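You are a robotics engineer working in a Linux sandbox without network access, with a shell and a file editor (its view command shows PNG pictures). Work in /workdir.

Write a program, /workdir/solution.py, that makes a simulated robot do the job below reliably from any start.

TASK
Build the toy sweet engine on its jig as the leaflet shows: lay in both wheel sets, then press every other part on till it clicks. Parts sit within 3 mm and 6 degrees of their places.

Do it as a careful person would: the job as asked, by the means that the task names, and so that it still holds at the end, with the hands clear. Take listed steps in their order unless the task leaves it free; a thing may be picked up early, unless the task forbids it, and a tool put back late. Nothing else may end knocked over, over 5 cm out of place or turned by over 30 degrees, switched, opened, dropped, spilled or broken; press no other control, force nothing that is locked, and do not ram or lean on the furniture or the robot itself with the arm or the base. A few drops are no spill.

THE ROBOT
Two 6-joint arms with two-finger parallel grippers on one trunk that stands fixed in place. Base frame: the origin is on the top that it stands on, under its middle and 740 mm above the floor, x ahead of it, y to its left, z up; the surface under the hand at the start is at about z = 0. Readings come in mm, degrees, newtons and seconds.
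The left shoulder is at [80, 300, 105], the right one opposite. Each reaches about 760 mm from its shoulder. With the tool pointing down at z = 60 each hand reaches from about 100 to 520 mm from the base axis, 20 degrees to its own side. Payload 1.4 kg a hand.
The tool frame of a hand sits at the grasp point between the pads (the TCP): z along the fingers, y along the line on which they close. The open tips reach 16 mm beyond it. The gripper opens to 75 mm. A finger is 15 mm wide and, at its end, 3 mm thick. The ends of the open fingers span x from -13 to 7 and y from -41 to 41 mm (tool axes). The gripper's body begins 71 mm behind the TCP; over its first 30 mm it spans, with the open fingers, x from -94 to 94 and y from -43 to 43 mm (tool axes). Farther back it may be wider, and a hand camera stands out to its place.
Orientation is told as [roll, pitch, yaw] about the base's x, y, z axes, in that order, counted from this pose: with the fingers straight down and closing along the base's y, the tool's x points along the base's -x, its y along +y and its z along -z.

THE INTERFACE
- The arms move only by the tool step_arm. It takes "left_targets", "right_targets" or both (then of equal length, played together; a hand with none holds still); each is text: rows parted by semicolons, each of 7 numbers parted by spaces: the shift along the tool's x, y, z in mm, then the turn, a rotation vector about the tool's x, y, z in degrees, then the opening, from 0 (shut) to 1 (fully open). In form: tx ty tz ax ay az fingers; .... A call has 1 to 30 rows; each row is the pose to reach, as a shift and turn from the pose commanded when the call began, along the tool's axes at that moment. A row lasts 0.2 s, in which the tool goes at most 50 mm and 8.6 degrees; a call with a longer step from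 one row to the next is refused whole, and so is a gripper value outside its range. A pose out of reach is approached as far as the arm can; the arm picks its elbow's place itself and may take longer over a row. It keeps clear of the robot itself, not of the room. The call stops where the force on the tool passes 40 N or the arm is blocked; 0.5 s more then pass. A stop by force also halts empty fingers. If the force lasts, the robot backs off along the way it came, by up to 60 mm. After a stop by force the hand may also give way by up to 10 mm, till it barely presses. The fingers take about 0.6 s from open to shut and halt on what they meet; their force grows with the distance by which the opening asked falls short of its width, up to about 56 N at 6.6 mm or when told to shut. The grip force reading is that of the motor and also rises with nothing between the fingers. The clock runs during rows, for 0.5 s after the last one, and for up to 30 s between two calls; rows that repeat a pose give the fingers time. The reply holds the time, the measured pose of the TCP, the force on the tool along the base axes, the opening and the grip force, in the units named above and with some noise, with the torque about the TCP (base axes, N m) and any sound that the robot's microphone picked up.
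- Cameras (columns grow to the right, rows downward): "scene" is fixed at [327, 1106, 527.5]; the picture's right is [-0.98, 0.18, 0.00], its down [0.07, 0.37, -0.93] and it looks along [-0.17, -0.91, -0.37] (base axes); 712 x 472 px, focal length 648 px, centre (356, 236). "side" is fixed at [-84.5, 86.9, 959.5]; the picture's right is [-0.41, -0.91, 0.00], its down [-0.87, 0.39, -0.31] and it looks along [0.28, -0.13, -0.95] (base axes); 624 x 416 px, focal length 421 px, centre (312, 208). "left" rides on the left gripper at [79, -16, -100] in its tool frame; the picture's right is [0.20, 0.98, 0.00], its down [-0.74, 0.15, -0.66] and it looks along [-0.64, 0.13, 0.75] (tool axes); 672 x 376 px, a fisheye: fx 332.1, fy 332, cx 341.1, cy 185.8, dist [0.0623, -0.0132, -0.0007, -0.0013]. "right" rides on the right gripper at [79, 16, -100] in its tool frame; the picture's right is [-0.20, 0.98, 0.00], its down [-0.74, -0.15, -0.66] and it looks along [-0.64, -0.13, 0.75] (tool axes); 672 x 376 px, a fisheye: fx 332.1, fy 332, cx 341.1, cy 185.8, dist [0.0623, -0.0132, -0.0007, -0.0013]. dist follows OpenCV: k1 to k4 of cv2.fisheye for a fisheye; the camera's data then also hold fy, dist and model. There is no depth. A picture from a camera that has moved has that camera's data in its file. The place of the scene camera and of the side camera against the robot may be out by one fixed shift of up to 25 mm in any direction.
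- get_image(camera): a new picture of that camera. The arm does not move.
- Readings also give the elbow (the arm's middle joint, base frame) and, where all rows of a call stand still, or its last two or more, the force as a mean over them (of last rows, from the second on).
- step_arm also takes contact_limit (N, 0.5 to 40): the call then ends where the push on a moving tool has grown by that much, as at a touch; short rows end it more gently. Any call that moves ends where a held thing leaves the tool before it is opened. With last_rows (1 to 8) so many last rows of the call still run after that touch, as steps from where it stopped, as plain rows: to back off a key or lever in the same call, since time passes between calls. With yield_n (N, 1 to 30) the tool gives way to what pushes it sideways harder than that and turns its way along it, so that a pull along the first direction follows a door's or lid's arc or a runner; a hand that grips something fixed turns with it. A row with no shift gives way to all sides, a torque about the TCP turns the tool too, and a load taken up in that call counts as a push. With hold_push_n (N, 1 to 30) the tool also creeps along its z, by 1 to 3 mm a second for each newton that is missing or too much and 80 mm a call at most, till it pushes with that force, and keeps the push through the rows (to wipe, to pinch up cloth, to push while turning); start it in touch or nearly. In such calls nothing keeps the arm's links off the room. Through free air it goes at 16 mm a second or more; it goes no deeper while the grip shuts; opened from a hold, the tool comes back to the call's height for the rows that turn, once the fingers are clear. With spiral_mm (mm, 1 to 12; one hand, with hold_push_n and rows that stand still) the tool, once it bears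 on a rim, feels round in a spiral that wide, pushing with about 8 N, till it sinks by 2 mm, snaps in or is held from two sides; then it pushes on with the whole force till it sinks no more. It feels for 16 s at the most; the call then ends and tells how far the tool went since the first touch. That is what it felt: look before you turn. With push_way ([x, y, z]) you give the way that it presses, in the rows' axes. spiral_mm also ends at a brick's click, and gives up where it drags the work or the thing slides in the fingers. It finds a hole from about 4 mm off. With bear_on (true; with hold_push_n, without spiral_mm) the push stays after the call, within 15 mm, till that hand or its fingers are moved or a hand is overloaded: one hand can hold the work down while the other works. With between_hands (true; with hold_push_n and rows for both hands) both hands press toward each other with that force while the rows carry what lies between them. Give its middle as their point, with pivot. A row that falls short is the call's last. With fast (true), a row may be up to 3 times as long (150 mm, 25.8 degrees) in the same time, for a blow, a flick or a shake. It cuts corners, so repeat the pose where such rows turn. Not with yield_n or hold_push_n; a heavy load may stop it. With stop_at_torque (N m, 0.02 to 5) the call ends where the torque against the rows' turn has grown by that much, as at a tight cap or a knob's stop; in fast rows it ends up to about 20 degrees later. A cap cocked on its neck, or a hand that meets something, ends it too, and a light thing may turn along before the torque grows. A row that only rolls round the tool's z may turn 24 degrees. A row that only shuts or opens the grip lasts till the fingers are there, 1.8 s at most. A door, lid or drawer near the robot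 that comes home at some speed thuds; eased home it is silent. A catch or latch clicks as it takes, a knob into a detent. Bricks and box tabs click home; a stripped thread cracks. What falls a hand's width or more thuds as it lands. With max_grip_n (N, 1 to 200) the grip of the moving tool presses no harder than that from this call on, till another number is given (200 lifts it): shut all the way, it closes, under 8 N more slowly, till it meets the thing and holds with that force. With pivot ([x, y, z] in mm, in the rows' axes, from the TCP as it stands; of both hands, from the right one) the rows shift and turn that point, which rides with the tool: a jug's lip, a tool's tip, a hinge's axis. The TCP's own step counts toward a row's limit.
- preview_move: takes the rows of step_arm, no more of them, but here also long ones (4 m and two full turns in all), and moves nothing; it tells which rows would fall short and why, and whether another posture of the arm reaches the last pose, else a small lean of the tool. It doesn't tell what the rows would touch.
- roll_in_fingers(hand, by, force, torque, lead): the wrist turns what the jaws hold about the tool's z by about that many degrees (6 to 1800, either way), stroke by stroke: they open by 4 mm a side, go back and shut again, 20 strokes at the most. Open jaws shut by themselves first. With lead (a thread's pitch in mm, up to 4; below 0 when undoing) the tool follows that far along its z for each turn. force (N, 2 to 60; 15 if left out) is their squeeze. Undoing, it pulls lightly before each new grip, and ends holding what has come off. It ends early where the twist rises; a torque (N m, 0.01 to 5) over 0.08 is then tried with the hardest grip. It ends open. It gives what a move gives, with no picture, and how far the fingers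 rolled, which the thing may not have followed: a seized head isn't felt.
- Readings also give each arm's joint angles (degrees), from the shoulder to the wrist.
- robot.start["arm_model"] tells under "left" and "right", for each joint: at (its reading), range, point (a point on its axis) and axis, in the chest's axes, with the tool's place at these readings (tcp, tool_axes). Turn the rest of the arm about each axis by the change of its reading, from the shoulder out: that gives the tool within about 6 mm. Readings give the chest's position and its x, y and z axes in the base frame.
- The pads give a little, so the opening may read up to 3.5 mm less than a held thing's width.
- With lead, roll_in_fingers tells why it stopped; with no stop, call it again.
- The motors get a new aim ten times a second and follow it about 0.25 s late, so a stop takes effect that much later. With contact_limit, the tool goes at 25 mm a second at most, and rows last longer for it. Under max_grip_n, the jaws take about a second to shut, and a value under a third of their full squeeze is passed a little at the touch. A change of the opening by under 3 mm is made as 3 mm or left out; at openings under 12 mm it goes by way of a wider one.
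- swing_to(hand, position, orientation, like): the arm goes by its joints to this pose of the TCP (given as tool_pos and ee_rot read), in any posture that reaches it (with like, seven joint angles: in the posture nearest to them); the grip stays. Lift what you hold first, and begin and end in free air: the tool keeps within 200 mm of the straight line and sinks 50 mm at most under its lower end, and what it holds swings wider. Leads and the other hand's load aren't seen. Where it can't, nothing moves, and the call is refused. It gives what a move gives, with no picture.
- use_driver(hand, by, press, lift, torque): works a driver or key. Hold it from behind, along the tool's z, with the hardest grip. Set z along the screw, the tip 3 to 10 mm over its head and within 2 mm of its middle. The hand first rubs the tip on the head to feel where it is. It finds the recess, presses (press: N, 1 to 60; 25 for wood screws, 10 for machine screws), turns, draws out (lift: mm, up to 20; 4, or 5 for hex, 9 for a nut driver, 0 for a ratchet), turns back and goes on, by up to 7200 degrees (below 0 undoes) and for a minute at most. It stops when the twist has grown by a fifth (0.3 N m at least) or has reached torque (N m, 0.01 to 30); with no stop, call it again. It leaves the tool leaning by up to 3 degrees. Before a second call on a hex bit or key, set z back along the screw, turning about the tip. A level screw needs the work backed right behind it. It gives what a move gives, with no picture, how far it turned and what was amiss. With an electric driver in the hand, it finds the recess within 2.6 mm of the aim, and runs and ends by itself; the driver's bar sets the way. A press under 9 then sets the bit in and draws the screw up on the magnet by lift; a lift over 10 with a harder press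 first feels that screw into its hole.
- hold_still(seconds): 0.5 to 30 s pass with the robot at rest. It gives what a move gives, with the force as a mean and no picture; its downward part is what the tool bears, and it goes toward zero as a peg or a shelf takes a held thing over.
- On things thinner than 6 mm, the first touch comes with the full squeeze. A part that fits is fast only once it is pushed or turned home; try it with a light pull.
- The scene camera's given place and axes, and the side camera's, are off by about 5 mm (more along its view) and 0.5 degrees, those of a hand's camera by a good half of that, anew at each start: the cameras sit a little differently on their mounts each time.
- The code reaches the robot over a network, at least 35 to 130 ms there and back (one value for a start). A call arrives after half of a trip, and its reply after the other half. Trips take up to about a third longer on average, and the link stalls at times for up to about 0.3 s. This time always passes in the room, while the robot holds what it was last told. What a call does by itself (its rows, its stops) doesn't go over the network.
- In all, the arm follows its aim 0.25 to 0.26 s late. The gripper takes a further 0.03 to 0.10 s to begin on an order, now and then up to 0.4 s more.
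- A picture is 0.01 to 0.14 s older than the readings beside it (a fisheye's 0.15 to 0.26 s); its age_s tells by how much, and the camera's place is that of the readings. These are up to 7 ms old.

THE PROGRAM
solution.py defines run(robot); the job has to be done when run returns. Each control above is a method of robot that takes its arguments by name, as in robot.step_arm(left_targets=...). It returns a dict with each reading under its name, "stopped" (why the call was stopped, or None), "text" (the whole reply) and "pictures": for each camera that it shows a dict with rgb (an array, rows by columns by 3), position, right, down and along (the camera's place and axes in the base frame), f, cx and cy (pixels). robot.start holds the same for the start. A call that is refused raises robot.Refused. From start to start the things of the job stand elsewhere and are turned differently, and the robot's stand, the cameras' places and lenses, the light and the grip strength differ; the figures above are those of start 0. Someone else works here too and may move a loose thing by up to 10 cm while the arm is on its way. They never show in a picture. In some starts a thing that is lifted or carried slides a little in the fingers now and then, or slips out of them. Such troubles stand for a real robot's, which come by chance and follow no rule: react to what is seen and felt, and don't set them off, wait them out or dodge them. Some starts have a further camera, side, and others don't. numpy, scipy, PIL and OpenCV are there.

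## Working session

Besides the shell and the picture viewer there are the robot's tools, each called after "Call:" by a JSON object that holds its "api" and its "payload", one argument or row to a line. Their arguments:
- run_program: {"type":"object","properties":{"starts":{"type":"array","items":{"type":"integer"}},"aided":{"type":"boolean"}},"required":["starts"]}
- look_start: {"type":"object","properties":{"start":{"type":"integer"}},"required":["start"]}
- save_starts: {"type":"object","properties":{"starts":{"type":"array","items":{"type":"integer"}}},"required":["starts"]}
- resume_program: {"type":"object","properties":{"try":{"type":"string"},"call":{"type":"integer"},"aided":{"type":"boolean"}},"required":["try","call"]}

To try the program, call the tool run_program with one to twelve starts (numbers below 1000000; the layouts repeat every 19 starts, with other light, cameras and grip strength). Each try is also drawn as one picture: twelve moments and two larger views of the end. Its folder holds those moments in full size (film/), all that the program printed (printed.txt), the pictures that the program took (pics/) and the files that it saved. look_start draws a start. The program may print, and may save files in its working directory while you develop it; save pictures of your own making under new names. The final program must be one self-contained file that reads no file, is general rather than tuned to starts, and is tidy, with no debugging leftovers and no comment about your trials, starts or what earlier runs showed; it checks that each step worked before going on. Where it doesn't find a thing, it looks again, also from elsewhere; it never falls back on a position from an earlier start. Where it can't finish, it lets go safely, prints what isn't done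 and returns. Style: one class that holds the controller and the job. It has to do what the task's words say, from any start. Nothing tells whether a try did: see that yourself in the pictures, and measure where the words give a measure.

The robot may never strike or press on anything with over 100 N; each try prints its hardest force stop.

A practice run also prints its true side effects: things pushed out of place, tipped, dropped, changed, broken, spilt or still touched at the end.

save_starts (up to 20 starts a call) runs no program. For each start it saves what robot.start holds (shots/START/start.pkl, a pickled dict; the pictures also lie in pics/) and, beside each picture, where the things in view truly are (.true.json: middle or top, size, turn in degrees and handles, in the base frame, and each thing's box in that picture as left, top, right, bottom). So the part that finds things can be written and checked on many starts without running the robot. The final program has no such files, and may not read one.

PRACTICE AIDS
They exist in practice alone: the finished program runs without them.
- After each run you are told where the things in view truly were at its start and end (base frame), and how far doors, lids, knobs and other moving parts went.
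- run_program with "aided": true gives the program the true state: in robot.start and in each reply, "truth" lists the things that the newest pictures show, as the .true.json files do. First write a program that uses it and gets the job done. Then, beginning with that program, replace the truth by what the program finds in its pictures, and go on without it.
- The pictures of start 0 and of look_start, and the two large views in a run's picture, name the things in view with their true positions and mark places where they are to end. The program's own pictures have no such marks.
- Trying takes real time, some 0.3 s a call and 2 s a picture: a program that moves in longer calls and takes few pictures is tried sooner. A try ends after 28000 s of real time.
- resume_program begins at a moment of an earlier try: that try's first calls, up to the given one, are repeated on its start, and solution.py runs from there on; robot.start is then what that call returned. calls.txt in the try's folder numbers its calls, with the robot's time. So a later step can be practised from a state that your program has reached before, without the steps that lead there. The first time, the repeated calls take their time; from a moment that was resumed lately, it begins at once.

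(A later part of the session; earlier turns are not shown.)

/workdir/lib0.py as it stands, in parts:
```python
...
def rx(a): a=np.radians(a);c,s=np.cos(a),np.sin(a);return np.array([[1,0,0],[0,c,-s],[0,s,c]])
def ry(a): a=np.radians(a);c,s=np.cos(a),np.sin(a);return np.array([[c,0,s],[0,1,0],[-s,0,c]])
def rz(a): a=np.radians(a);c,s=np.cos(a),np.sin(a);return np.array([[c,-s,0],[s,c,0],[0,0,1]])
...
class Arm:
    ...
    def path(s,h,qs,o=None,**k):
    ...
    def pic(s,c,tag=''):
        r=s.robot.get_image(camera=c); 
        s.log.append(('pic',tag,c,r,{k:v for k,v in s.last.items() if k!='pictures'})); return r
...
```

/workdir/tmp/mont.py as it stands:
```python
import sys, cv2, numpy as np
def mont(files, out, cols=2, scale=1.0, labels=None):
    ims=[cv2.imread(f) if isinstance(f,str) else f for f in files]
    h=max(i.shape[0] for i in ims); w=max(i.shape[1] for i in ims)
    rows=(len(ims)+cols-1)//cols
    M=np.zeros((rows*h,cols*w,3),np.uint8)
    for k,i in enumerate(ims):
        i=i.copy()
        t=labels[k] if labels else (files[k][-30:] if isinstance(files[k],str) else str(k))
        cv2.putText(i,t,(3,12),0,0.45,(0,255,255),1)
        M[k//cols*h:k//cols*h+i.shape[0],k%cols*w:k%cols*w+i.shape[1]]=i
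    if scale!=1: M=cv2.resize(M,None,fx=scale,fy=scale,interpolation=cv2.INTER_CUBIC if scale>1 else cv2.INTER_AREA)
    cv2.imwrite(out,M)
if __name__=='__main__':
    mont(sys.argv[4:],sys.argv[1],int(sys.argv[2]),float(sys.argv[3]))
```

View /workdir/tmp/b.png

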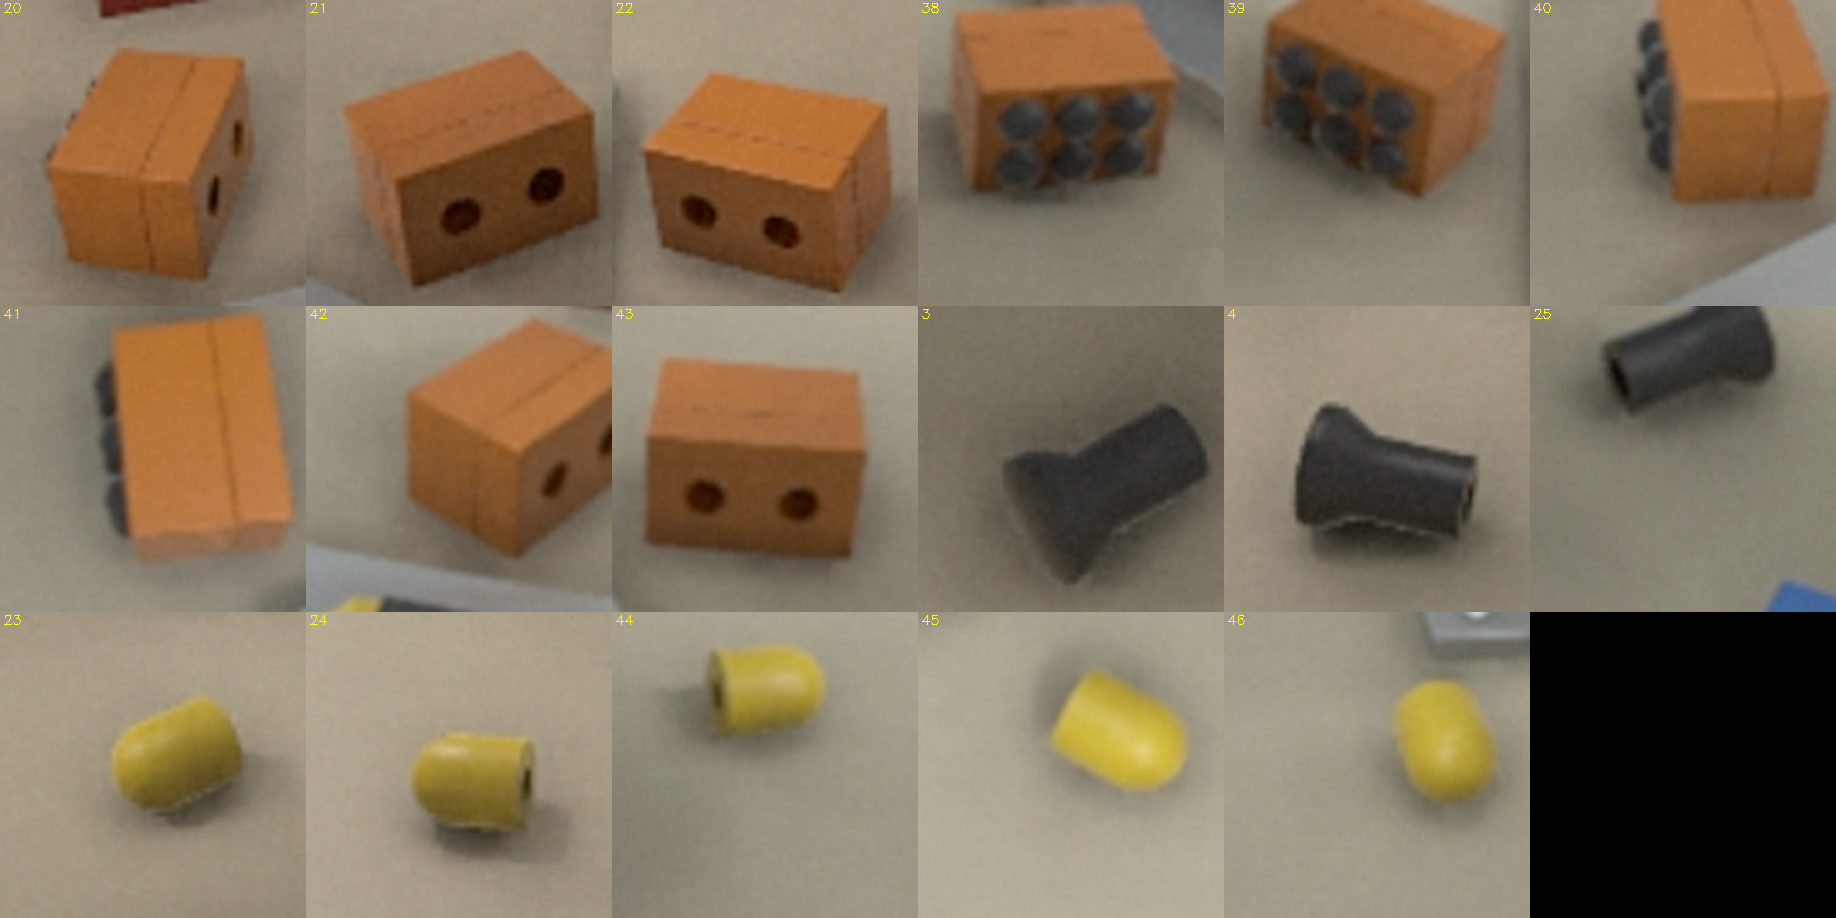

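View /workdir/tmp/a.png

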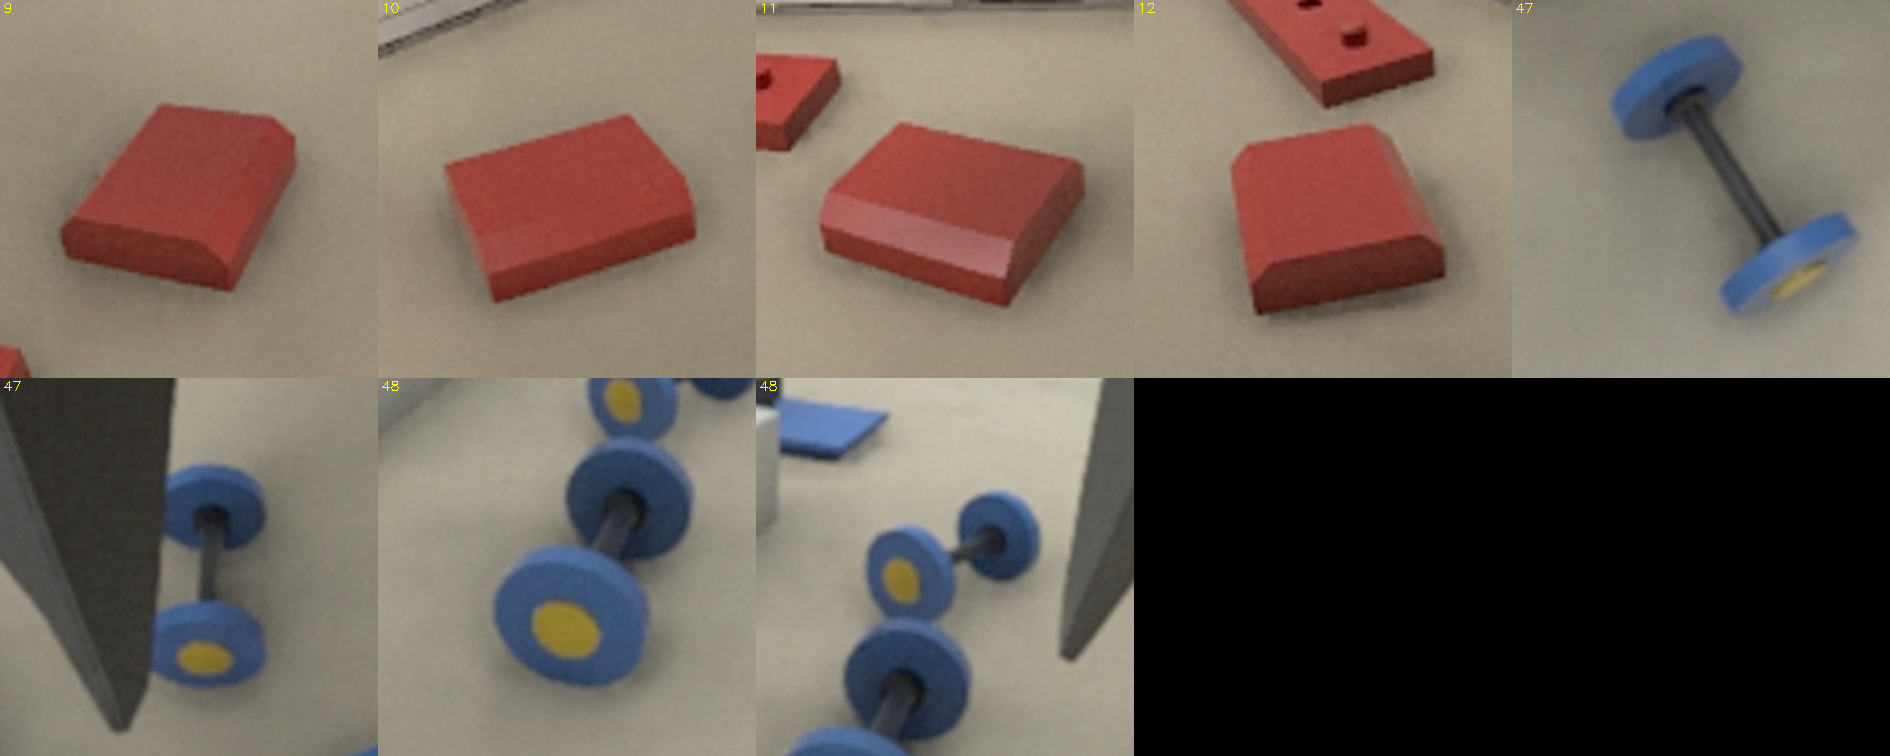

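```bash
cd /workdir; python3 - <<'E'
import sys; sys.path.insert(0,'tmp')
from lib0 import *
from mont import mont
L=[e for e in pickle.load(open('runs/004_start9/log.pkl','rb')) if e[0]=='pic']
idx=[16,17,33,35,13,14]
o=[(255*(L[k][3]['pictures'][L[k][2]]['rgb'][::-1,::-1,::-1][110:,100:570]/255.)**0.6).astype(np.uint8) for k in idx]
mont(o,'tmp/a.png',2,2,[str(k) for k in idx])
E
```

```text
(no output)
```

View /workdir/tmp/a.png

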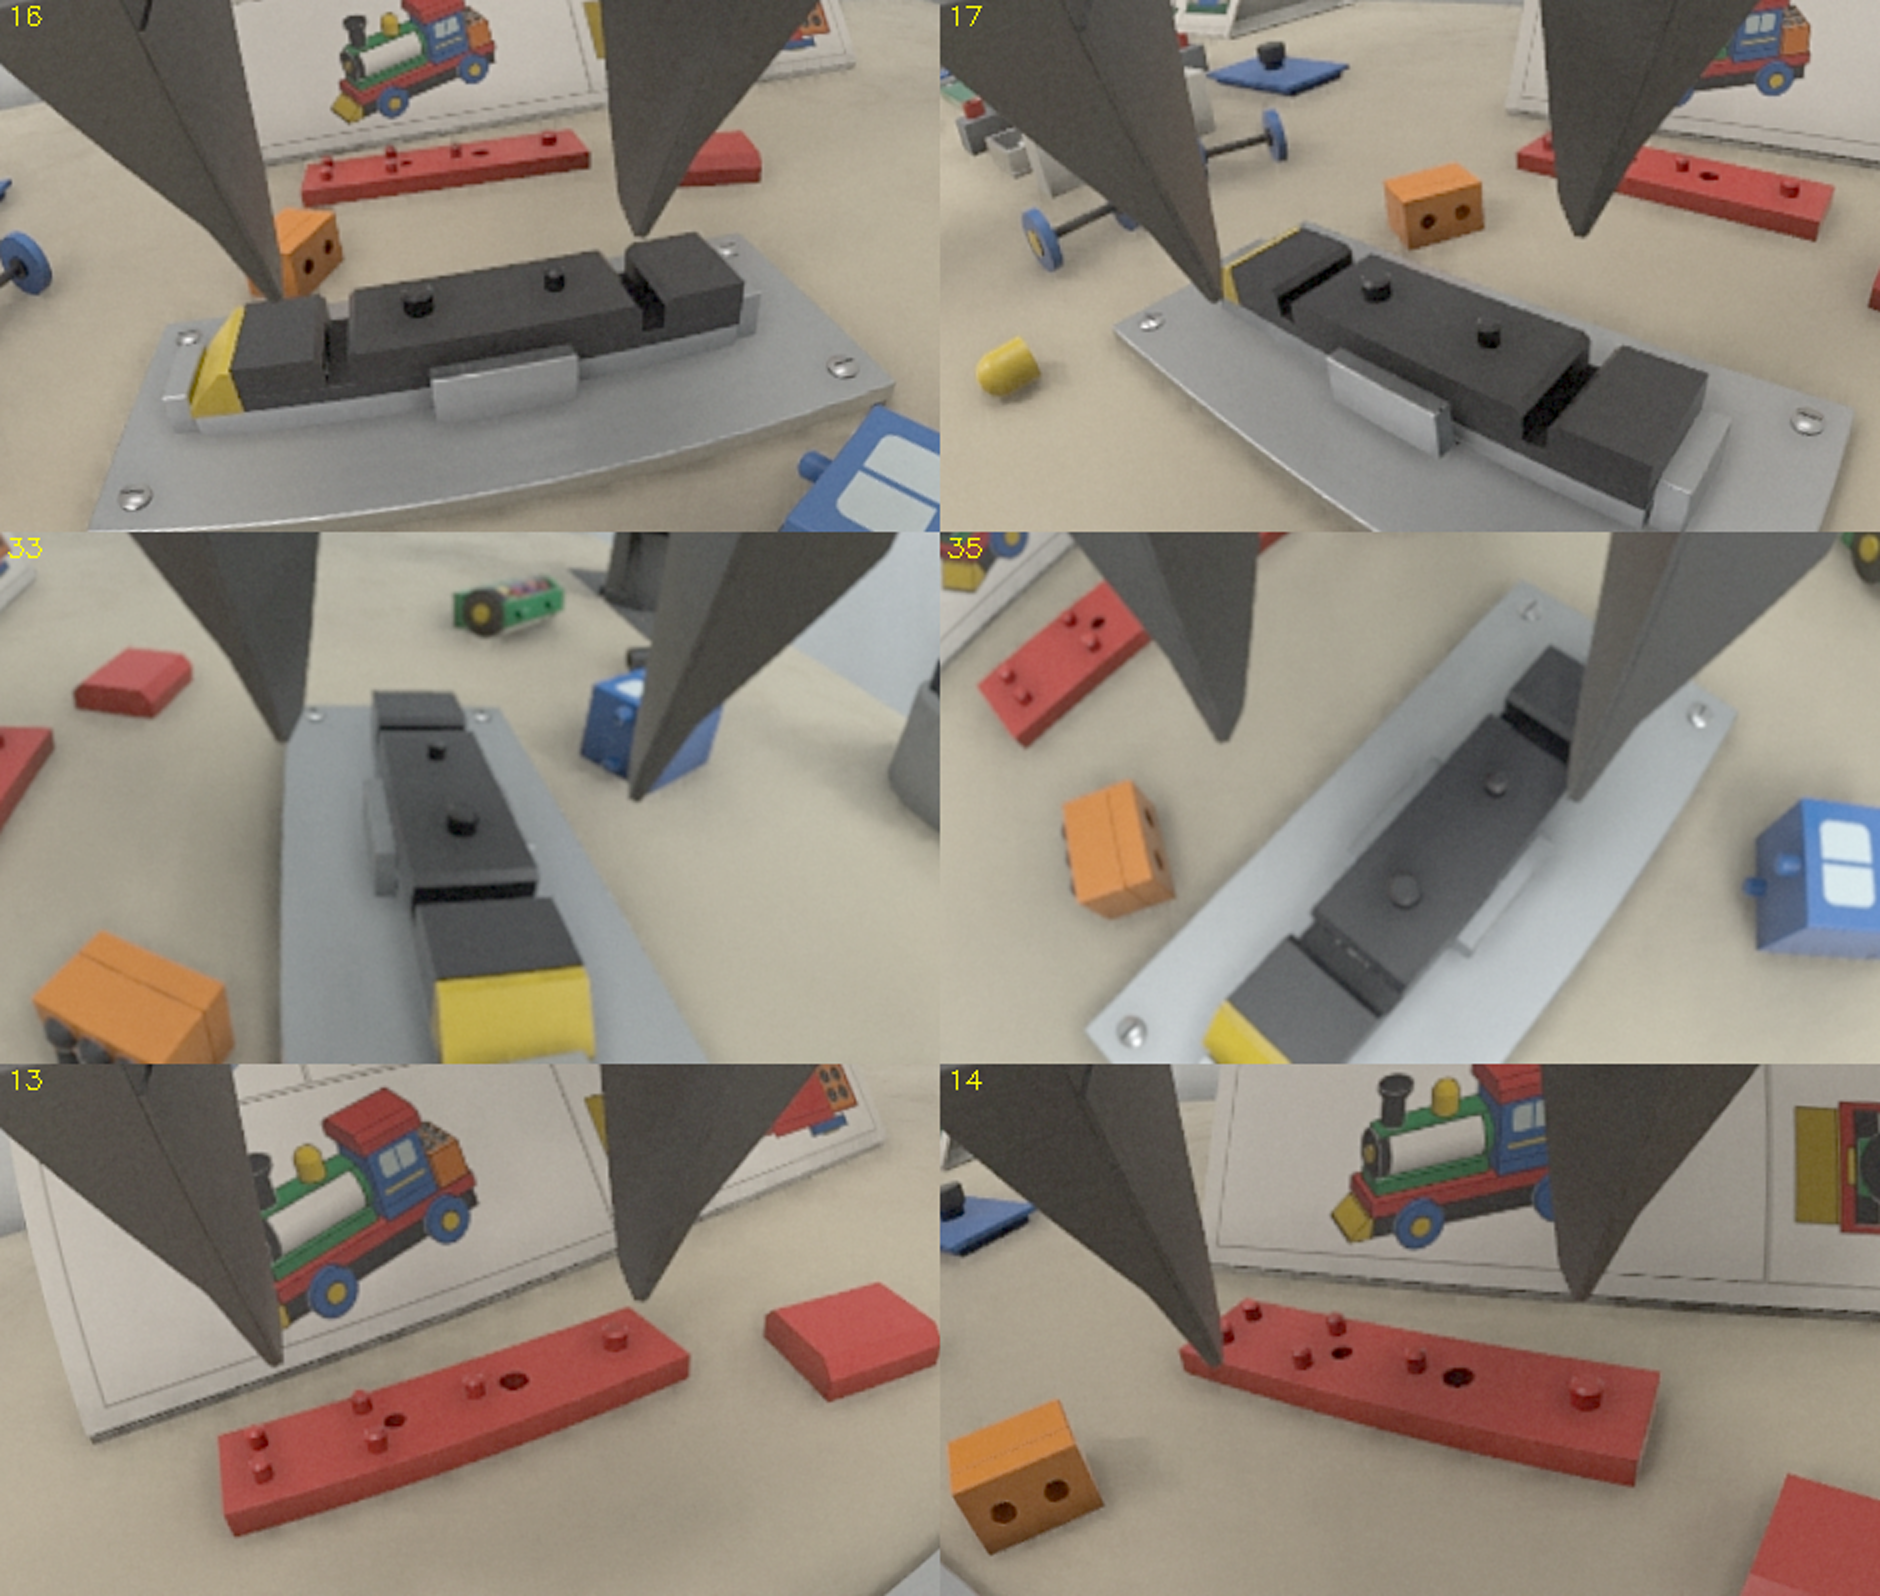

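```bash
cd /workdir
cat > geo.py <<'E'
import numpy as np, cv2
from types import SimpleNamespace as NS
from scipy.spatial import ConvexHull
from scipy.spatial.transform import Rotation as Rot
from lib0 import rx,ry,rz
def pose(R=None,p=(0,0,0)):
    T=np.eye(4); T[:3,3]=p
    if R is not None: T[:3,:3]=R
    return T
def inv(T): return pose(T[:3,:3].T,-T[:3,:3].T@T[:3,3])
def move(T,P): return P@T[:3,:3].T+T[:3,3]
def twist(x): return pose(Rot.from_rotvec(x[3:],degrees=True).as_matrix(),x[:3])
def untwist(T): return np.r_[T[:3,3],Rot.from_matrix(T[:3,:3]).as_rotvec(degrees=True)]
TABLE,GREY,BLACK,RED,ORANGE,YELLOW,GREEN,BLUE,WHITE,OTHER=range(10)
def box(c,x0,x1,y0,y1,z0,z1): return c,np.array([[x,y,z] for x in(x0,x1) for y in(y0,y1) for z in(z0,z1)],float)
def prism(c,axis,a0,a1,prof): return c,np.array([np.insert(np.array(p,float),axis,a) for p in prof for a in(a0,a1)])
def lathe(c,axis,u,v,prof,n=24):
    t=np.arange(n)*2*np.pi/n; k=2/(1+np.cos(np.pi/n))
    return c,np.vstack([np.insert(np.c_[u+r*k*np.cos(t),v+r*k*np.sin(t)],axis,a,axis=1) for a,r in prof])
def build(solids,step=1.5):
    planes=[];first=[];E=[]
    for k,(c,V) in enumerate(solids):
        H=ConvexHull(V); eq=H.equations
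        first.append(sum(map(len,planes))); planes.append(eq[np.unique(eq.round(4),axis=0,return_index=True)[1]])
        for i,nb in enumerate(H.neighbors):
            for m,j in enumerate(nb):
                d=eq[i,:3]@eq[j,:3]
                if j<i or d>0.9999: continue
                a,b=V[np.delete(H.simplices[i],m)]; L=np.linalg.norm(b-a)
                if L<0.3: continue
                n=max(1,int(round(L/step)))
                for f in (np.arange(n)+.5)/n: E.append([*(a+f*(b-a)),*((b-a)/L),*eq[i,:3],*eq[j,:3],d<0.88,k,L/n])
    E=np.array(E)
    M=NS(planes=np.vstack(planes),first=np.array(first),colour=np.array([c for c,_ in solids]),verts=np.vstack([V for _,V in solids]))
    ins=np.maximum.reduceat(E[:,:3]@M.planes[:,:3].T+M.planes[:,3],M.first,axis=1)<0.01
    own=E[:,13].astype(int); ins[np.arange(len(E)),own]=False
    E=E[~(ins&(M.colour[None]==M.colour[own][:,None])).any(1)]
    M.p,M.t,M.n1,M.n2,M.sharp,M.solid,M.len=E[:,:3],E[:,3:6],E[:,6:9],E[:,9:12],E[:,12]>0,E[:,13].astype(int),E[:,14]
    M.last=np.r_[M.first[1:],len(M.planes)]
    M.mid=np.array([(V.min(0)+V.max(0))/2 for _,V in solids]); M.rad=np.array([np.linalg.norm(V-m,axis=1).max() for (_,V),m in zip(solids,M.mid)])
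    return M
def cast(M,T,D):
    """rays from the camera along unit D; T = model in camera. returns depth, solid, face"""
    o=inv(T)[:3,3]; D=D@T[:3,:3]; depth=np.full(len(D),np.inf); which=np.full(len(D),-1); face=which.copy()
    C=M.mid-o; near=(C*C).sum(1)-(D@C.T)**2<M.rad**2
    for k in np.flatnonzero(near.any(0)):
        i=np.flatnonzero(near[:,k]); P=M.planes[M.first[k]:M.last[k]]
        s=D[i]@P[:,:3].T; t=-(P[:,:3]@o+P[:,3])/np.where(s==0,1e-12,s)
        tin=np.where(s<0,t,-np.inf); a=tin.max(1); hit=(a<np.where(s>=0,t,np.inf).min(1))&(a<depth[i])&(a>0)
        depth[i[hit]]=a[hit]; which[i[hit]]=k; face[i[hit]]=M.first[k]+tin[hit].argmax(1)
    return depth,which,face
def proj(K,X):
    r=np.hypot(X[...,0],X[...,1])+1e-9; t=np.arctan2(r,X[...,2]); k=K['dist']; u=t*t
    d=t*(1+u*(k[0]+u*(k[1]+u*(k[2]+u*k[3]))))/r
    return np.stack([K['cx']+K['f']*d*X[...,0],K['cy']+K['fy']*d*X[...,1]],-1)
def rays(K,uv):
    x=(uv[...,0]-K['cx'])/K['f']; y=(uv[...,1]-K['cy'])/K['fy']; d=np.hypot(x,y)+1e-9; t=d; k=K['dist']
    for _ in range(6): u=t*t; t=d/(1+u*(k[0]+u*(k[1]+u*(k[2]+u*k[3]))))
    s=np.sin(t)/d
    return np.stack([x*s,y*s,np.cos(t)],-1)
def campose(pic):
    R=np.array([pic['right'],pic['down'],pic['along']]).T; U,_,V=np.linalg.svd(R)
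    return pose(U@V,pic['position'])
def outline(K,M,T,others=(),shape=(376,672)):
    """visible edge samples of model M at T (in camera); others = [(M,T)] that may hide it"""
    o=inv(T)[:3,3]; v=o-M.p; a=(M.n1*v).sum(1); b=(M.n2*v).sum(1)
    i=np.flatnonzero((a*b<0)|(M.sharp&(a>0)&(b>0))); X=move(T,M.p[i]); uv=proj(K,X)
    ok=(uv>3).all(1)&(uv[:,0]<shape[1]-4)&(uv[:,1]<shape[0]-4)&(X[:,2]>10); i,X,uv=i[ok],X[ok],uv[ok]
    t=proj(K,X+0.1*M.t[i]@T[:3,:3].T)-uv; px=np.linalg.norm(t,axis=1)+1e-9; n=np.c_[t[:,1],-t[:,0]]/px[:,None]
    d=np.linalg.norm(X,axis=1); D=np.vstack([X/d[:,None],rays(K,uv-1.2*n),rays(K,uv+1.2*n)])
    depth=np.full(len(D),np.inf); col=np.full(len(D),TABLE); own=np.full(len(D),-1); fc=own.copy()
    for j,(N,U) in enumerate([(M,T),*others]):
        z,w,f=cast(N,U,D); m=z<depth; depth[m]=z[m]; col[m]=N.colour[w[m]]; own[m]=j; fc[m]=f[m]
    depth,col,own,fc=[x.reshape(3,-1) for x in(depth,col,own,fc)]
    ok=(depth[0]>d-0.35)&~(((own[1:]>0)&(depth[1:]<d-4)).any(0))&((own[1:]==0).any(0))
    return NS(i=i[ok],p=M.p[i[ok]],uv=uv[ok],n=n[ok],a=col[1][ok],b=col[2][ok],w=np.minimum(px*10*M.len[i]/3,1.5)[ok],crease=((own[1]==0)&(own[2]==0))[ok])
def draw(img,K,items,Z=3,gamma=0.7):
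    im=cv2.resize((255*(img[:,:,::-1]/255.)**gamma).astype(np.uint8),None,fx=Z,fy=Z,interpolation=cv2.INTER_CUBIC)
    for k,(M,T) in enumerate(items):
        e=outline(K,M,T,[x for j,x in enumerate(items) if j!=k])
        for (u,v),a,b in zip(e.uv,e.a,e.b): cv2.circle(im,(int((u+.5)*Z*4-2),int((v+.5)*Z*4-2)),3,(255,0,255) if a!=b else (0,255,0),-1,cv2.LINE_AA,2)
    return im
E
cat > models.py <<'E'
from geo import *
D0=dict(ch_x0=-68,ch_x1=68,ch_w=15,ch_z0=14,ch_z1=29,nose=-78,nose_z=17,nose_top=28,nose_w=15,s1=-41,s2=41,sw=4,sz=20,p1=-20,p2=20,p1r=4,p2r=3,ph=5,
 jx0=-100,jx1=92,jw=44,jz=4,
 dk_l=68,dk_w=17,dk_h=10,cb_x=18,cb_y=16,cb_h=46,bk_x=10.5,bk_y=16,bk_h=23,rf_x=21.5,rf_y=19,rf_h=13,rf_h0=8,rf_y1=14)
def solids(name,d):
    d=NS(**d)
    if name=='chassis': return [box(BLACK,d.ch_x0,d.ch_x1,-d.ch_w,d.ch_w,d.ch_z0,d.ch_z1),prism(YELLOW,1,-d.nose_w,d.nose_w,[(d.ch_x0,d.ch_z0),(d.ch_x0,d.nose_top),(d.nose,d.nose_z),(d.nose,d.ch_z0)])]
    if name=='deck': return [box(RED,-d.dk_l,d.dk_l,-d.dk_w,d.dk_w,0,d.dk_h)]
    if name=='cab': return [box(BLUE,-d.cb_x,d.cb_x,-d.cb_y,d.cb_y,0,d.cb_h)]
    if name=='bunker': return [box(ORANGE,-d.bk_x,d.bk_x,-d.bk_y,d.bk_y,0,d.bk_h)]
    if name=='roof': return [prism(RED,0,-d.rf_x,d.rf_x,[(s*y,z) for s in(-1,1) for y,z in((d.rf_y,0),(d.rf_y,d.rf_h0),(d.rf_y1,d.rf_h))])]
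E
cat > tmp/t1.py <<'E'
import sys; sys.path[:0]=['/workdir','/workdir/tmp']
from models import *; import pickle
from mont import mont
L=[e for e in pickle.load(open('runs/004_start9/log.pkl','rb')) if e[0]=='pic']
W={'chassis':pose(rz(-86),[254,28,0])@pose(None,[5,0,0]),'deck':pose(rz(93),[408,28,0]),'roof':pose(rz(81),[377,-91,0]),
 'cab':pose(rz(123)@rx(90),[164,-47,16])@pose(None,[0,0,-26]),'bunker':pose(rz(67)@ry(90),[325,89,10.5])@pose(None,[0,0,-13])}
M={n:build(solids(n,D0)) for n in W}
o=[]
for k in (16,35,7,21):
    p=L[k][3]['pictures'][L[k][2]]; C=inv(campose(p))
    o.append(draw(p['rgb'],p,[(M[n],C@W[n]) for n in W],Z=1.4))
mont(o,'tmp/a.png',2)
E
python3 tmp/t1.py
```

```text
(no output)
```

View /workdir/tmp/a.png

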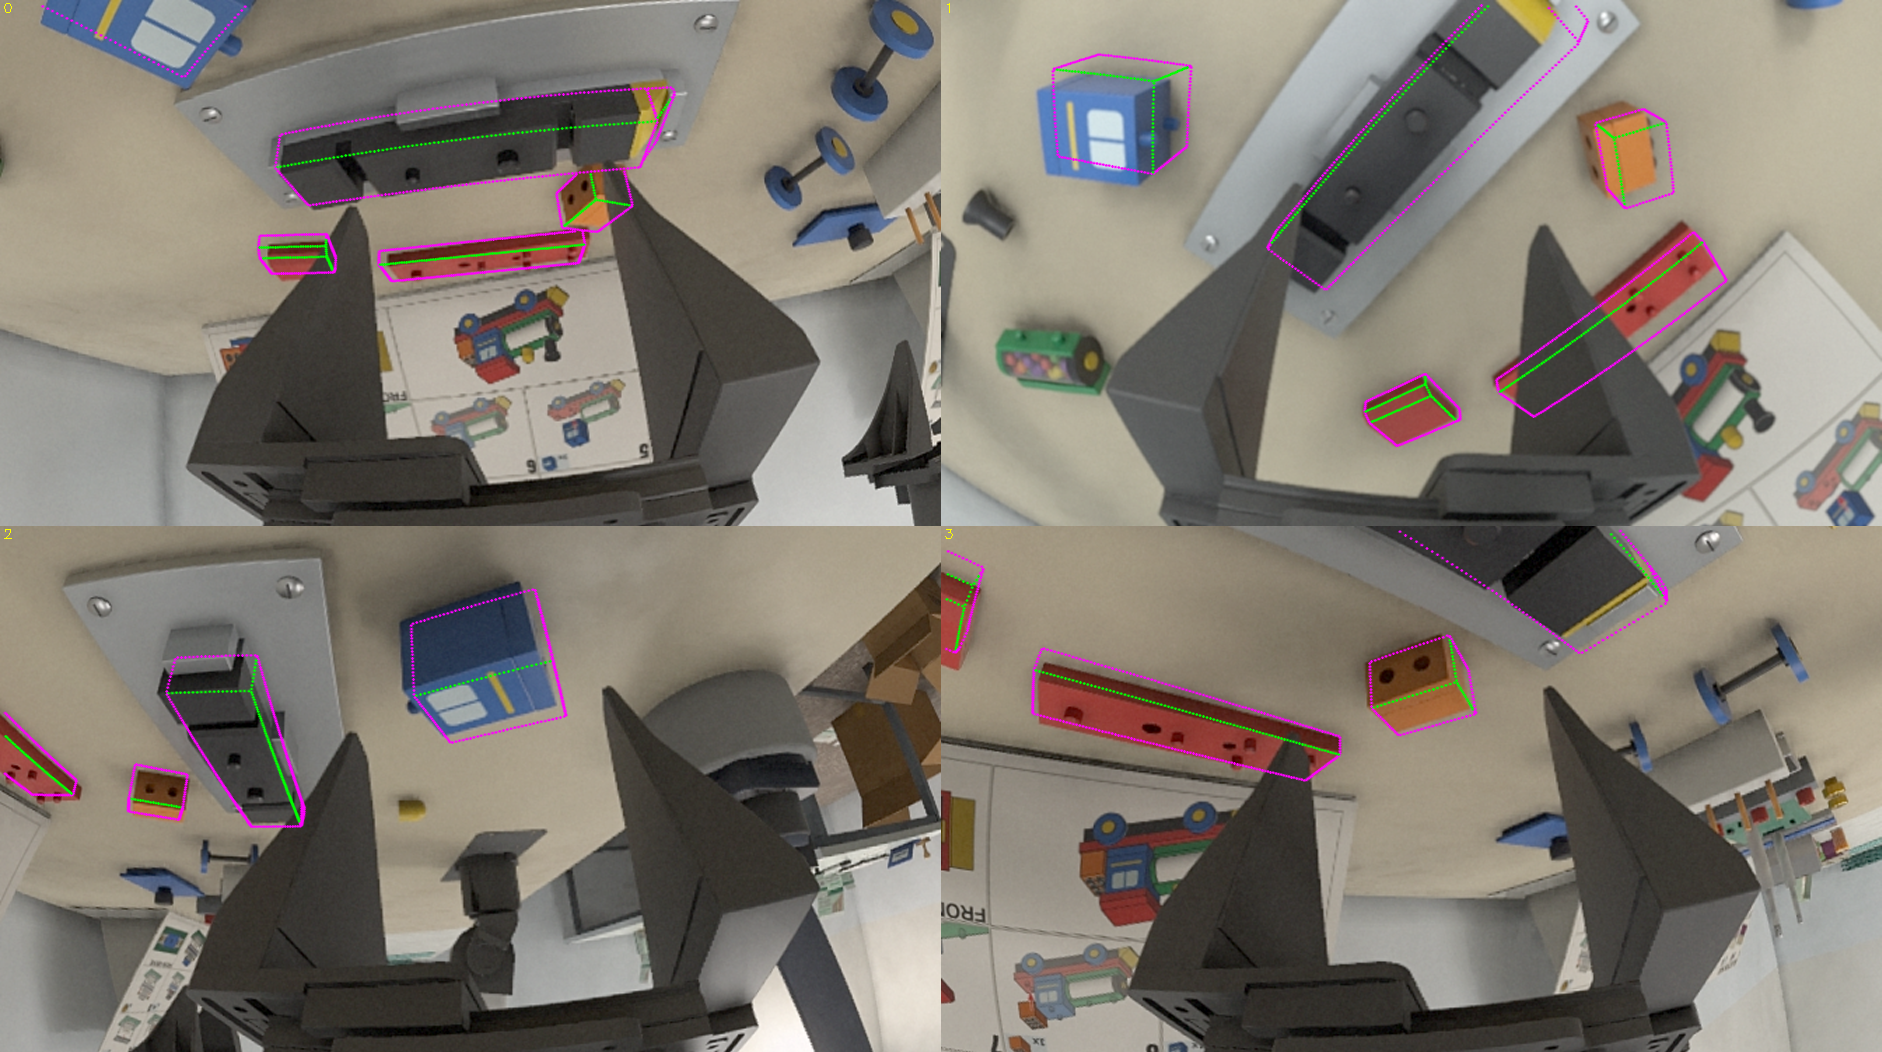

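```bash
cd /workdir; cat >> geo.py <<'E'
TINT=np.array([[150,140,118],[130,130,128],[38,38,38],[135,38,33],[170,95,38],[165,142,35],[38,95,48],[35,68,125],[170,180,180],[90,90,90]],float)
def feat(rgb,table):
    f=np.log(np.asarray(rgb,np.float32)+12)-np.log(np.float32(table)+12)
    return np.stack([f.mean(-1),2*(f[...,0]-f[...,1]),2*(f[...,2]-(f[...,0]+f[...,1])/2)],-1)
PAL=feat(TINT,TINT[0])
def view(pic):
    rgb=pic['rgb']; s=cv2.blur(rgb,(5,5))[:200:4,::4].reshape(-1,3).astype(float); s=s[(s.min(1)>55)&(s[:,0]>s[:,2]*1.05)&(s[:,0]<s[:,2]*1.7)]
    t=np.median(s,0)
    return NS(K=pic,rgb=rgb.astype(np.float32),table=t,f=feat(cv2.GaussianBlur(rgb.astype(np.float32),(0,0),0.7),t),T=campose(pic))
def profile(img,e,s):
    t=e.n[:,::-1]*[-1,1]; out=0
    for k in(-1,0,1):
        P=(e.uv[:,None]+k*t[:,None]+s[None,:,None]*e.n[:,None]).astype(np.float32)
        out=out+cv2.remap(img,P[...,0],P[...,1],cv2.INTER_CUBIC,borderMode=cv2.BORDER_REPLICATE)
    return out/3
def edges(V,e,reach):
    s=np.arange(-reach-2.5,reach+2.6,0.5); F=profile(V.f,e,s); I=profile(V.rgb,e,s)
    g=F[:,6:]-F[:,:-6]; G=np.linalg.norm(I[:,4:-2]-I[:,2:-4],axis=2); s=s[3:-3]
    d=PAL[e.b]-PAL[e.a]; dn=np.linalg.norm(d,axis=1); same=dn==0
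    sc=np.einsum('nsk,nk->ns',g,d/np.maximum(dn,.1)[:,None]**2)
    miss=np.minimum(((F[:,:-6,1:]-PAL[e.a][:,None,1:])**2).sum(2),((F[:,6:,1:]-PAL[e.b][:,None,1:])**2).sum(2))
    sc=np.clip(sc,0,1.0)+0.1*np.clip(sc,0,2); sc=sc/(1+miss/0.6**2)
    sc[same]=np.clip(np.abs(g[same,:,0])/0.25,0,1.5)/(1+miss[same]/0.6**2)
    n=np.arange(len(sc)); j=(sc*np.exp(-0.5*(s/(reach*1.2))**2))[:,2:-2].argmax(1)+2; q=sc[n,j]
    w=np.clip(j[:,None]+np.arange(-3,4),1,len(s)-2); j=w[n,G[n[:,None],w].argmax(1)]
    a,b,c=G[n,j-1],G[n,j],G[n,j+1]; peak=(b>=a)&(b>=c)
    off=s[j]+0.25*(a-c)/np.minimum(a-2*b+c,-1e-3)*peak
    return off,np.clip((q-0.25)/0.35,0,1)*np.where(peak,1,0.2)*np.clip(b/12,0,1)**2
def jac(K,T,e):
    """d(normal offset)/d(twist about camera axes at the camera origin)"""
    X=move(T,e.p); g=np.stack([((proj(K,X+0.01*a)-proj(K,X))*e.n).sum(1)/0.01 for a in np.eye(3)],1)
    return np.c_[g,np.cross(X,g)*np.pi/180]
E
cat > tmp/t2.py <<'E'
import sys; sys.path[:0]=['/workdir','/workdir/tmp']
from models import *; import pickle
from mont import mont
np.set_printoptions(suppress=True,linewidth=200,precision=2)
L=[e for e in pickle.load(open('runs/004_start9/log.pkl','rb')) if e[0]=='pic']
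W={'chassis':pose(rz(-86),[254,28,0])@pose(None,[5,0,0]),'deck':pose(rz(93),[408,28,0]),'roof':pose(rz(81),[377,-91,0]),
 'cab':pose(rz(123)@rx(90),[164,-47,16])@pose(None,[0,0,-26]),'bunker':pose(rz(67)@ry(90),[325,89,10.5])@pose(None,[0,0,-13])}
M={n:build(solids(n,D0)) for n in W}
def fitcam(V,C,M,W,reaches=(20,14,10,6,4,3,2)):
    C0=C
    for reach in reaches:
        items=[(M[n],C@W[n]) for n in W]; JJ=[];rr=[];ww=[]
        for k,(m,T) in enumerate(items):
            e=outline(V.K,m,T,items[:k]+items[k+1:])
            if len(e.i)==0: continue
            off,q=edges(V,e,reach); JJ.append(jac(V.K,T,e)); rr.append(off); ww.append(q*e.w*(1 if reach<5 else e.a!=e.b))
        J,r,w=map(np.concatenate,(JJ,rr,ww)); P=np.diag(1/np.array([5,5,5,3,3,3.])**2); x=np.zeros(6); x0=untwist(C@inv(C0))
        for it in range(6):
            u=w/(1+((r-J@x)/(reach*(0.6 if it<2 else 0.25)))**2)/max(1,reach/2)**2/3
            x=np.linalg.solve(J.T@(J*u[:,None])+P,J.T@(u*r)-P@x0)
        C=twist(x)@C
    return C,w.sum(),np.sqrt(np.average(np.minimum((r-J@x)**2,4),weights=w+1e-9))
if __name__=='__main__':
    o=[];out=[]
    for k in range(len(L)):
        p=L[k][3]['pictures'][L[k][2]]; V=view(p); C,n,rms=fitcam(V,inv(V.T),M,W); out.append(C)
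        print(k,L[k][2][0],untwist(inv(V.T)@inv(C)),int(n),round(rms,2))
    pickle.dump(out,open('tmp/cams.pkl','wb'))
E
time python3 tmp/t2.py
```

```text
0 r [-0.04 -0.24 -2.63 -0.02 -0.72  2.61] 146 0.54
1 r [ 4.57 -1.06  3.29 -1.8  -1.07  2.71] 259 0.74
2 r [ 4.83  0.57  0.03 -1.23 -1.35  1.56] 250 0.68
3 r [ 1.   -0.33  0.55 -1.1   0.6   1.94] 143 0.67
4 r [ 6.28  1.74  0.5  -0.57 -1.68  1.27] 246 0.81
5 r [ 0.7   1.06 -3.76 -0.36  0.36  1.61] 366 0.71
6 r [ 3.16  1.24  3.85 -1.36 -0.36  2.47] 354 0.73
7 r [ 6.39  2.52 -0.81 -0.17 -1.19  1.62] 329 0.88
8 r [10.13  2.51  3.52 -0.37 -3.56 -0.22] 242 0.76
9 r [ 0.13  7.41 -1.29  2.03 -0.91  2.38] 254 0.77
10 r [ 1.69  0.9  -2.64 -0.38 -1.44  3.1 ] 362 0.94
11 r [ 5.66  1.98 -3.1  -0.55 -1.66  2.27] 398 0.73
12 r [ 6.99  1.41 -2.35 -1.15 -1.97  1.23] 326 0.75
13 r [-1.96  2.86 -1.42 -0.14  0.01  2.53] 384 0.92
14 r [ 4.49 -0.86 -2.51 -1.26 -1.41  1.9 ] 466 0.93
15 r [ 2.96  3.11 -0.5   1.   -1.2   1.88] 574 0.85
16 r [ 1.66  1.79 -2.63  0.17 -1.15  2.37] 525 0.87
17 r [ 6.02  2.23 -2.28 -0.36 -1.26  2.2 ] 547 0.94
18 r [ 8.31  3.31  0.7  -0.17 -2.05  1.17] 383 0.76
19 r [ 7.26  4.59  1.72  0.29 -2.53  0.74] 387 0.72
20 r [-0.38  3.86 -1.09  0.43 -0.56  2.03] 483 0.82
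21 r [ 5.26  0.08 -1.29 -0.52 -1.57  1.74] 418 0.94
22 r [ 6.18  2.86 -0.95 -0.41 -1.6   1.18] 276 0.56
23 r [ 3.9   2.52 -6.58  0.46  0.51  1.76] 307 0.78
24 r [ 0.48  1.48 -3.26 -3.63  0.6   4.02] 103 0.84
25 l [-1.66 -1.72 -0.93  1.32 -1.54  0.16] 43 0.14
26 l [ 1.24 -0.81 -0.72  0.47  0.41  0.1 ] 27 0.3
27 l [ 7.02 -1.3   2.33  0.01  0.39  3.33] 75 0.88
28 l [ 9.17 -3.41 -8.47  2.5  -0.48  3.54] 462 0.97
29 l [ 2.73 -6.8  -0.46 -1.82 -1.2   3.24] 336 0.82
30 l [-2.15  3.47 -6.84  2.31 -2.53  1.48] 172 0.7
31 l [ 4.92 -5.99 -3.79 -1.31 -0.23  4.37] 379 0.92
32 l [ 3.46 -3.31 -9.36  1.47 -1.95 -0.37] 391 1.06
33 l [  4.31  -2.37 -10.75   2.36  -1.66   1.72] 462 0.84
34 l [10.5  -2.65 -7.71  1.91 -1.08  3.17] 478 0.94
35 l [ 4.2   1.79 -1.36  0.4   0.41  2.77] 462 0.77
36 l [ 9.66 -3.31 -2.82 -0.04 -0.19  4.88] 457 0.98
37 l [ 2.31 -4.   -3.   -1.72 -1.16  3.43] 473 0.99
38 l [ 3.4  -0.92 -9.56  1.41 -1.69  0.07] 424 0.92
39 l [  3.75  -1.31 -10.68   2.16  -1.47   1.76] 309 0.83
40 l [10.66 -4.55 -6.9   0.84 -1.44  2.95] 434 1.04
41 l [ 4.48 -0.76 -4.13 -0.13 -0.09  2.5 ] 378 0.79
42 l [ 6.81 -3.29 -3.55 -0.25 -0.2   4.74] 446 0.97
43 l [ 1.34 -5.82 -2.83 -1.77 -1.47  2.18] 327 0.87
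44 l [  2.67  -2.71 -10.36   2.33  -0.65   0.83] 331 0.76
45 l [ 1.18 -1.25 -3.76  1.14  2.15  2.58] 114 0.93
46 l [10.55 -2.33 -1.78 -0.66 -0.63  4.72] 258 0.82
47 l [ 1.67  0.8  -4.99  0.16  0.86  2.61] 240 0.82
48 l [11.05 -1.22 -2.45 -0.37 -1.16  3.39] 271 0.87
real	0m6.487s
user	0m6.595s
sys	0m0.084s
```

```bash
cd /workdir; cat > tmp/ortho.py <<'E'
import sys; sys.path[:0]=['/workdir','/workdir/tmp']
from geo import *
def ortho(p,T,axis,val,ur,vr,Z=8,grid=10,gamma=0.55):
    """T: object in camera"""
    u=np.arange(ur[0],ur[1],1/Z); v=np.arange(vr[1],vr[0],-1/Z); U,Vv=np.meshgrid(u,v)
    P=np.insert(np.stack([U,Vv],-1),axis,val,axis=2); uv=proj(p,move(T,P)).astype(np.float32)
    im=cv2.remap(p['rgb'][:,:,::-1].copy(),uv[...,0],uv[...,1],cv2.INTER_CUBIC); im=(255*(im/255.)**gamma).astype(np.uint8); g=im.copy()
    for x in range(int(np.ceil(ur[0]/grid))*grid,int(ur[1]),grid):
        X=int((x-ur[0])*Z); cv2.line(g,(X,0),(X,len(v)),(255,255,0),1); cv2.putText(im,str(x),(X-10,len(v)-3),0,.4,(0,0,0),1)
    for y in range(int(np.ceil(vr[0]/grid))*grid,int(vr[1]),grid):
        Y=int((vr[1]-y)*Z); cv2.line(g,(0,Y),(len(u),Y),(255,255,0),1); cv2.putText(im,str(y),(2,Y+4),0,.4,(0,0,0),1)
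    return cv2.addWeighted(im,.75,g,.25,0)
E
cat > tmp/t3.py <<'E'
import sys; sys.path[:0]=['/workdir','/workdir/tmp']
from t2 import *; from ortho import ortho
C=pickle.load(open('tmp/cams.pkl','rb'))
P=lambda k:L[k][3]['pictures'][L[k][2]]
def O(k,n,*a,**kw):
    Cc=fitcam(view(P(k)),C[k],{n:M[n]},{n:W[n]},(3,2,2))[0]
    return ortho(P(k),Cc@W[n],*a,**kw)
o=[O(16,'chassis',1,-15,(-105,105),(-2,38)),O(16,'chassis',2,29,(-105,105),(-20,20)),O(35,'chassis',2,29,(-105,105),(-20,20)),O(14,'deck',2,10,(-105,105),(-20,20))]
o+=[cv2.resize(O(16,'chassis',2,4,(-105,105),(-50,50),Z=4),None,fx=1,fy=1)]
o[-1]=np.hstack([o[-1],O(35,'chassis',2,4,(-105,105),(-50,50),Z=4)])
cv2.imwrite('tmp/a.png',np.vstack(o))
E
python3 tmp/t3.py
```

```text
(no output)
```

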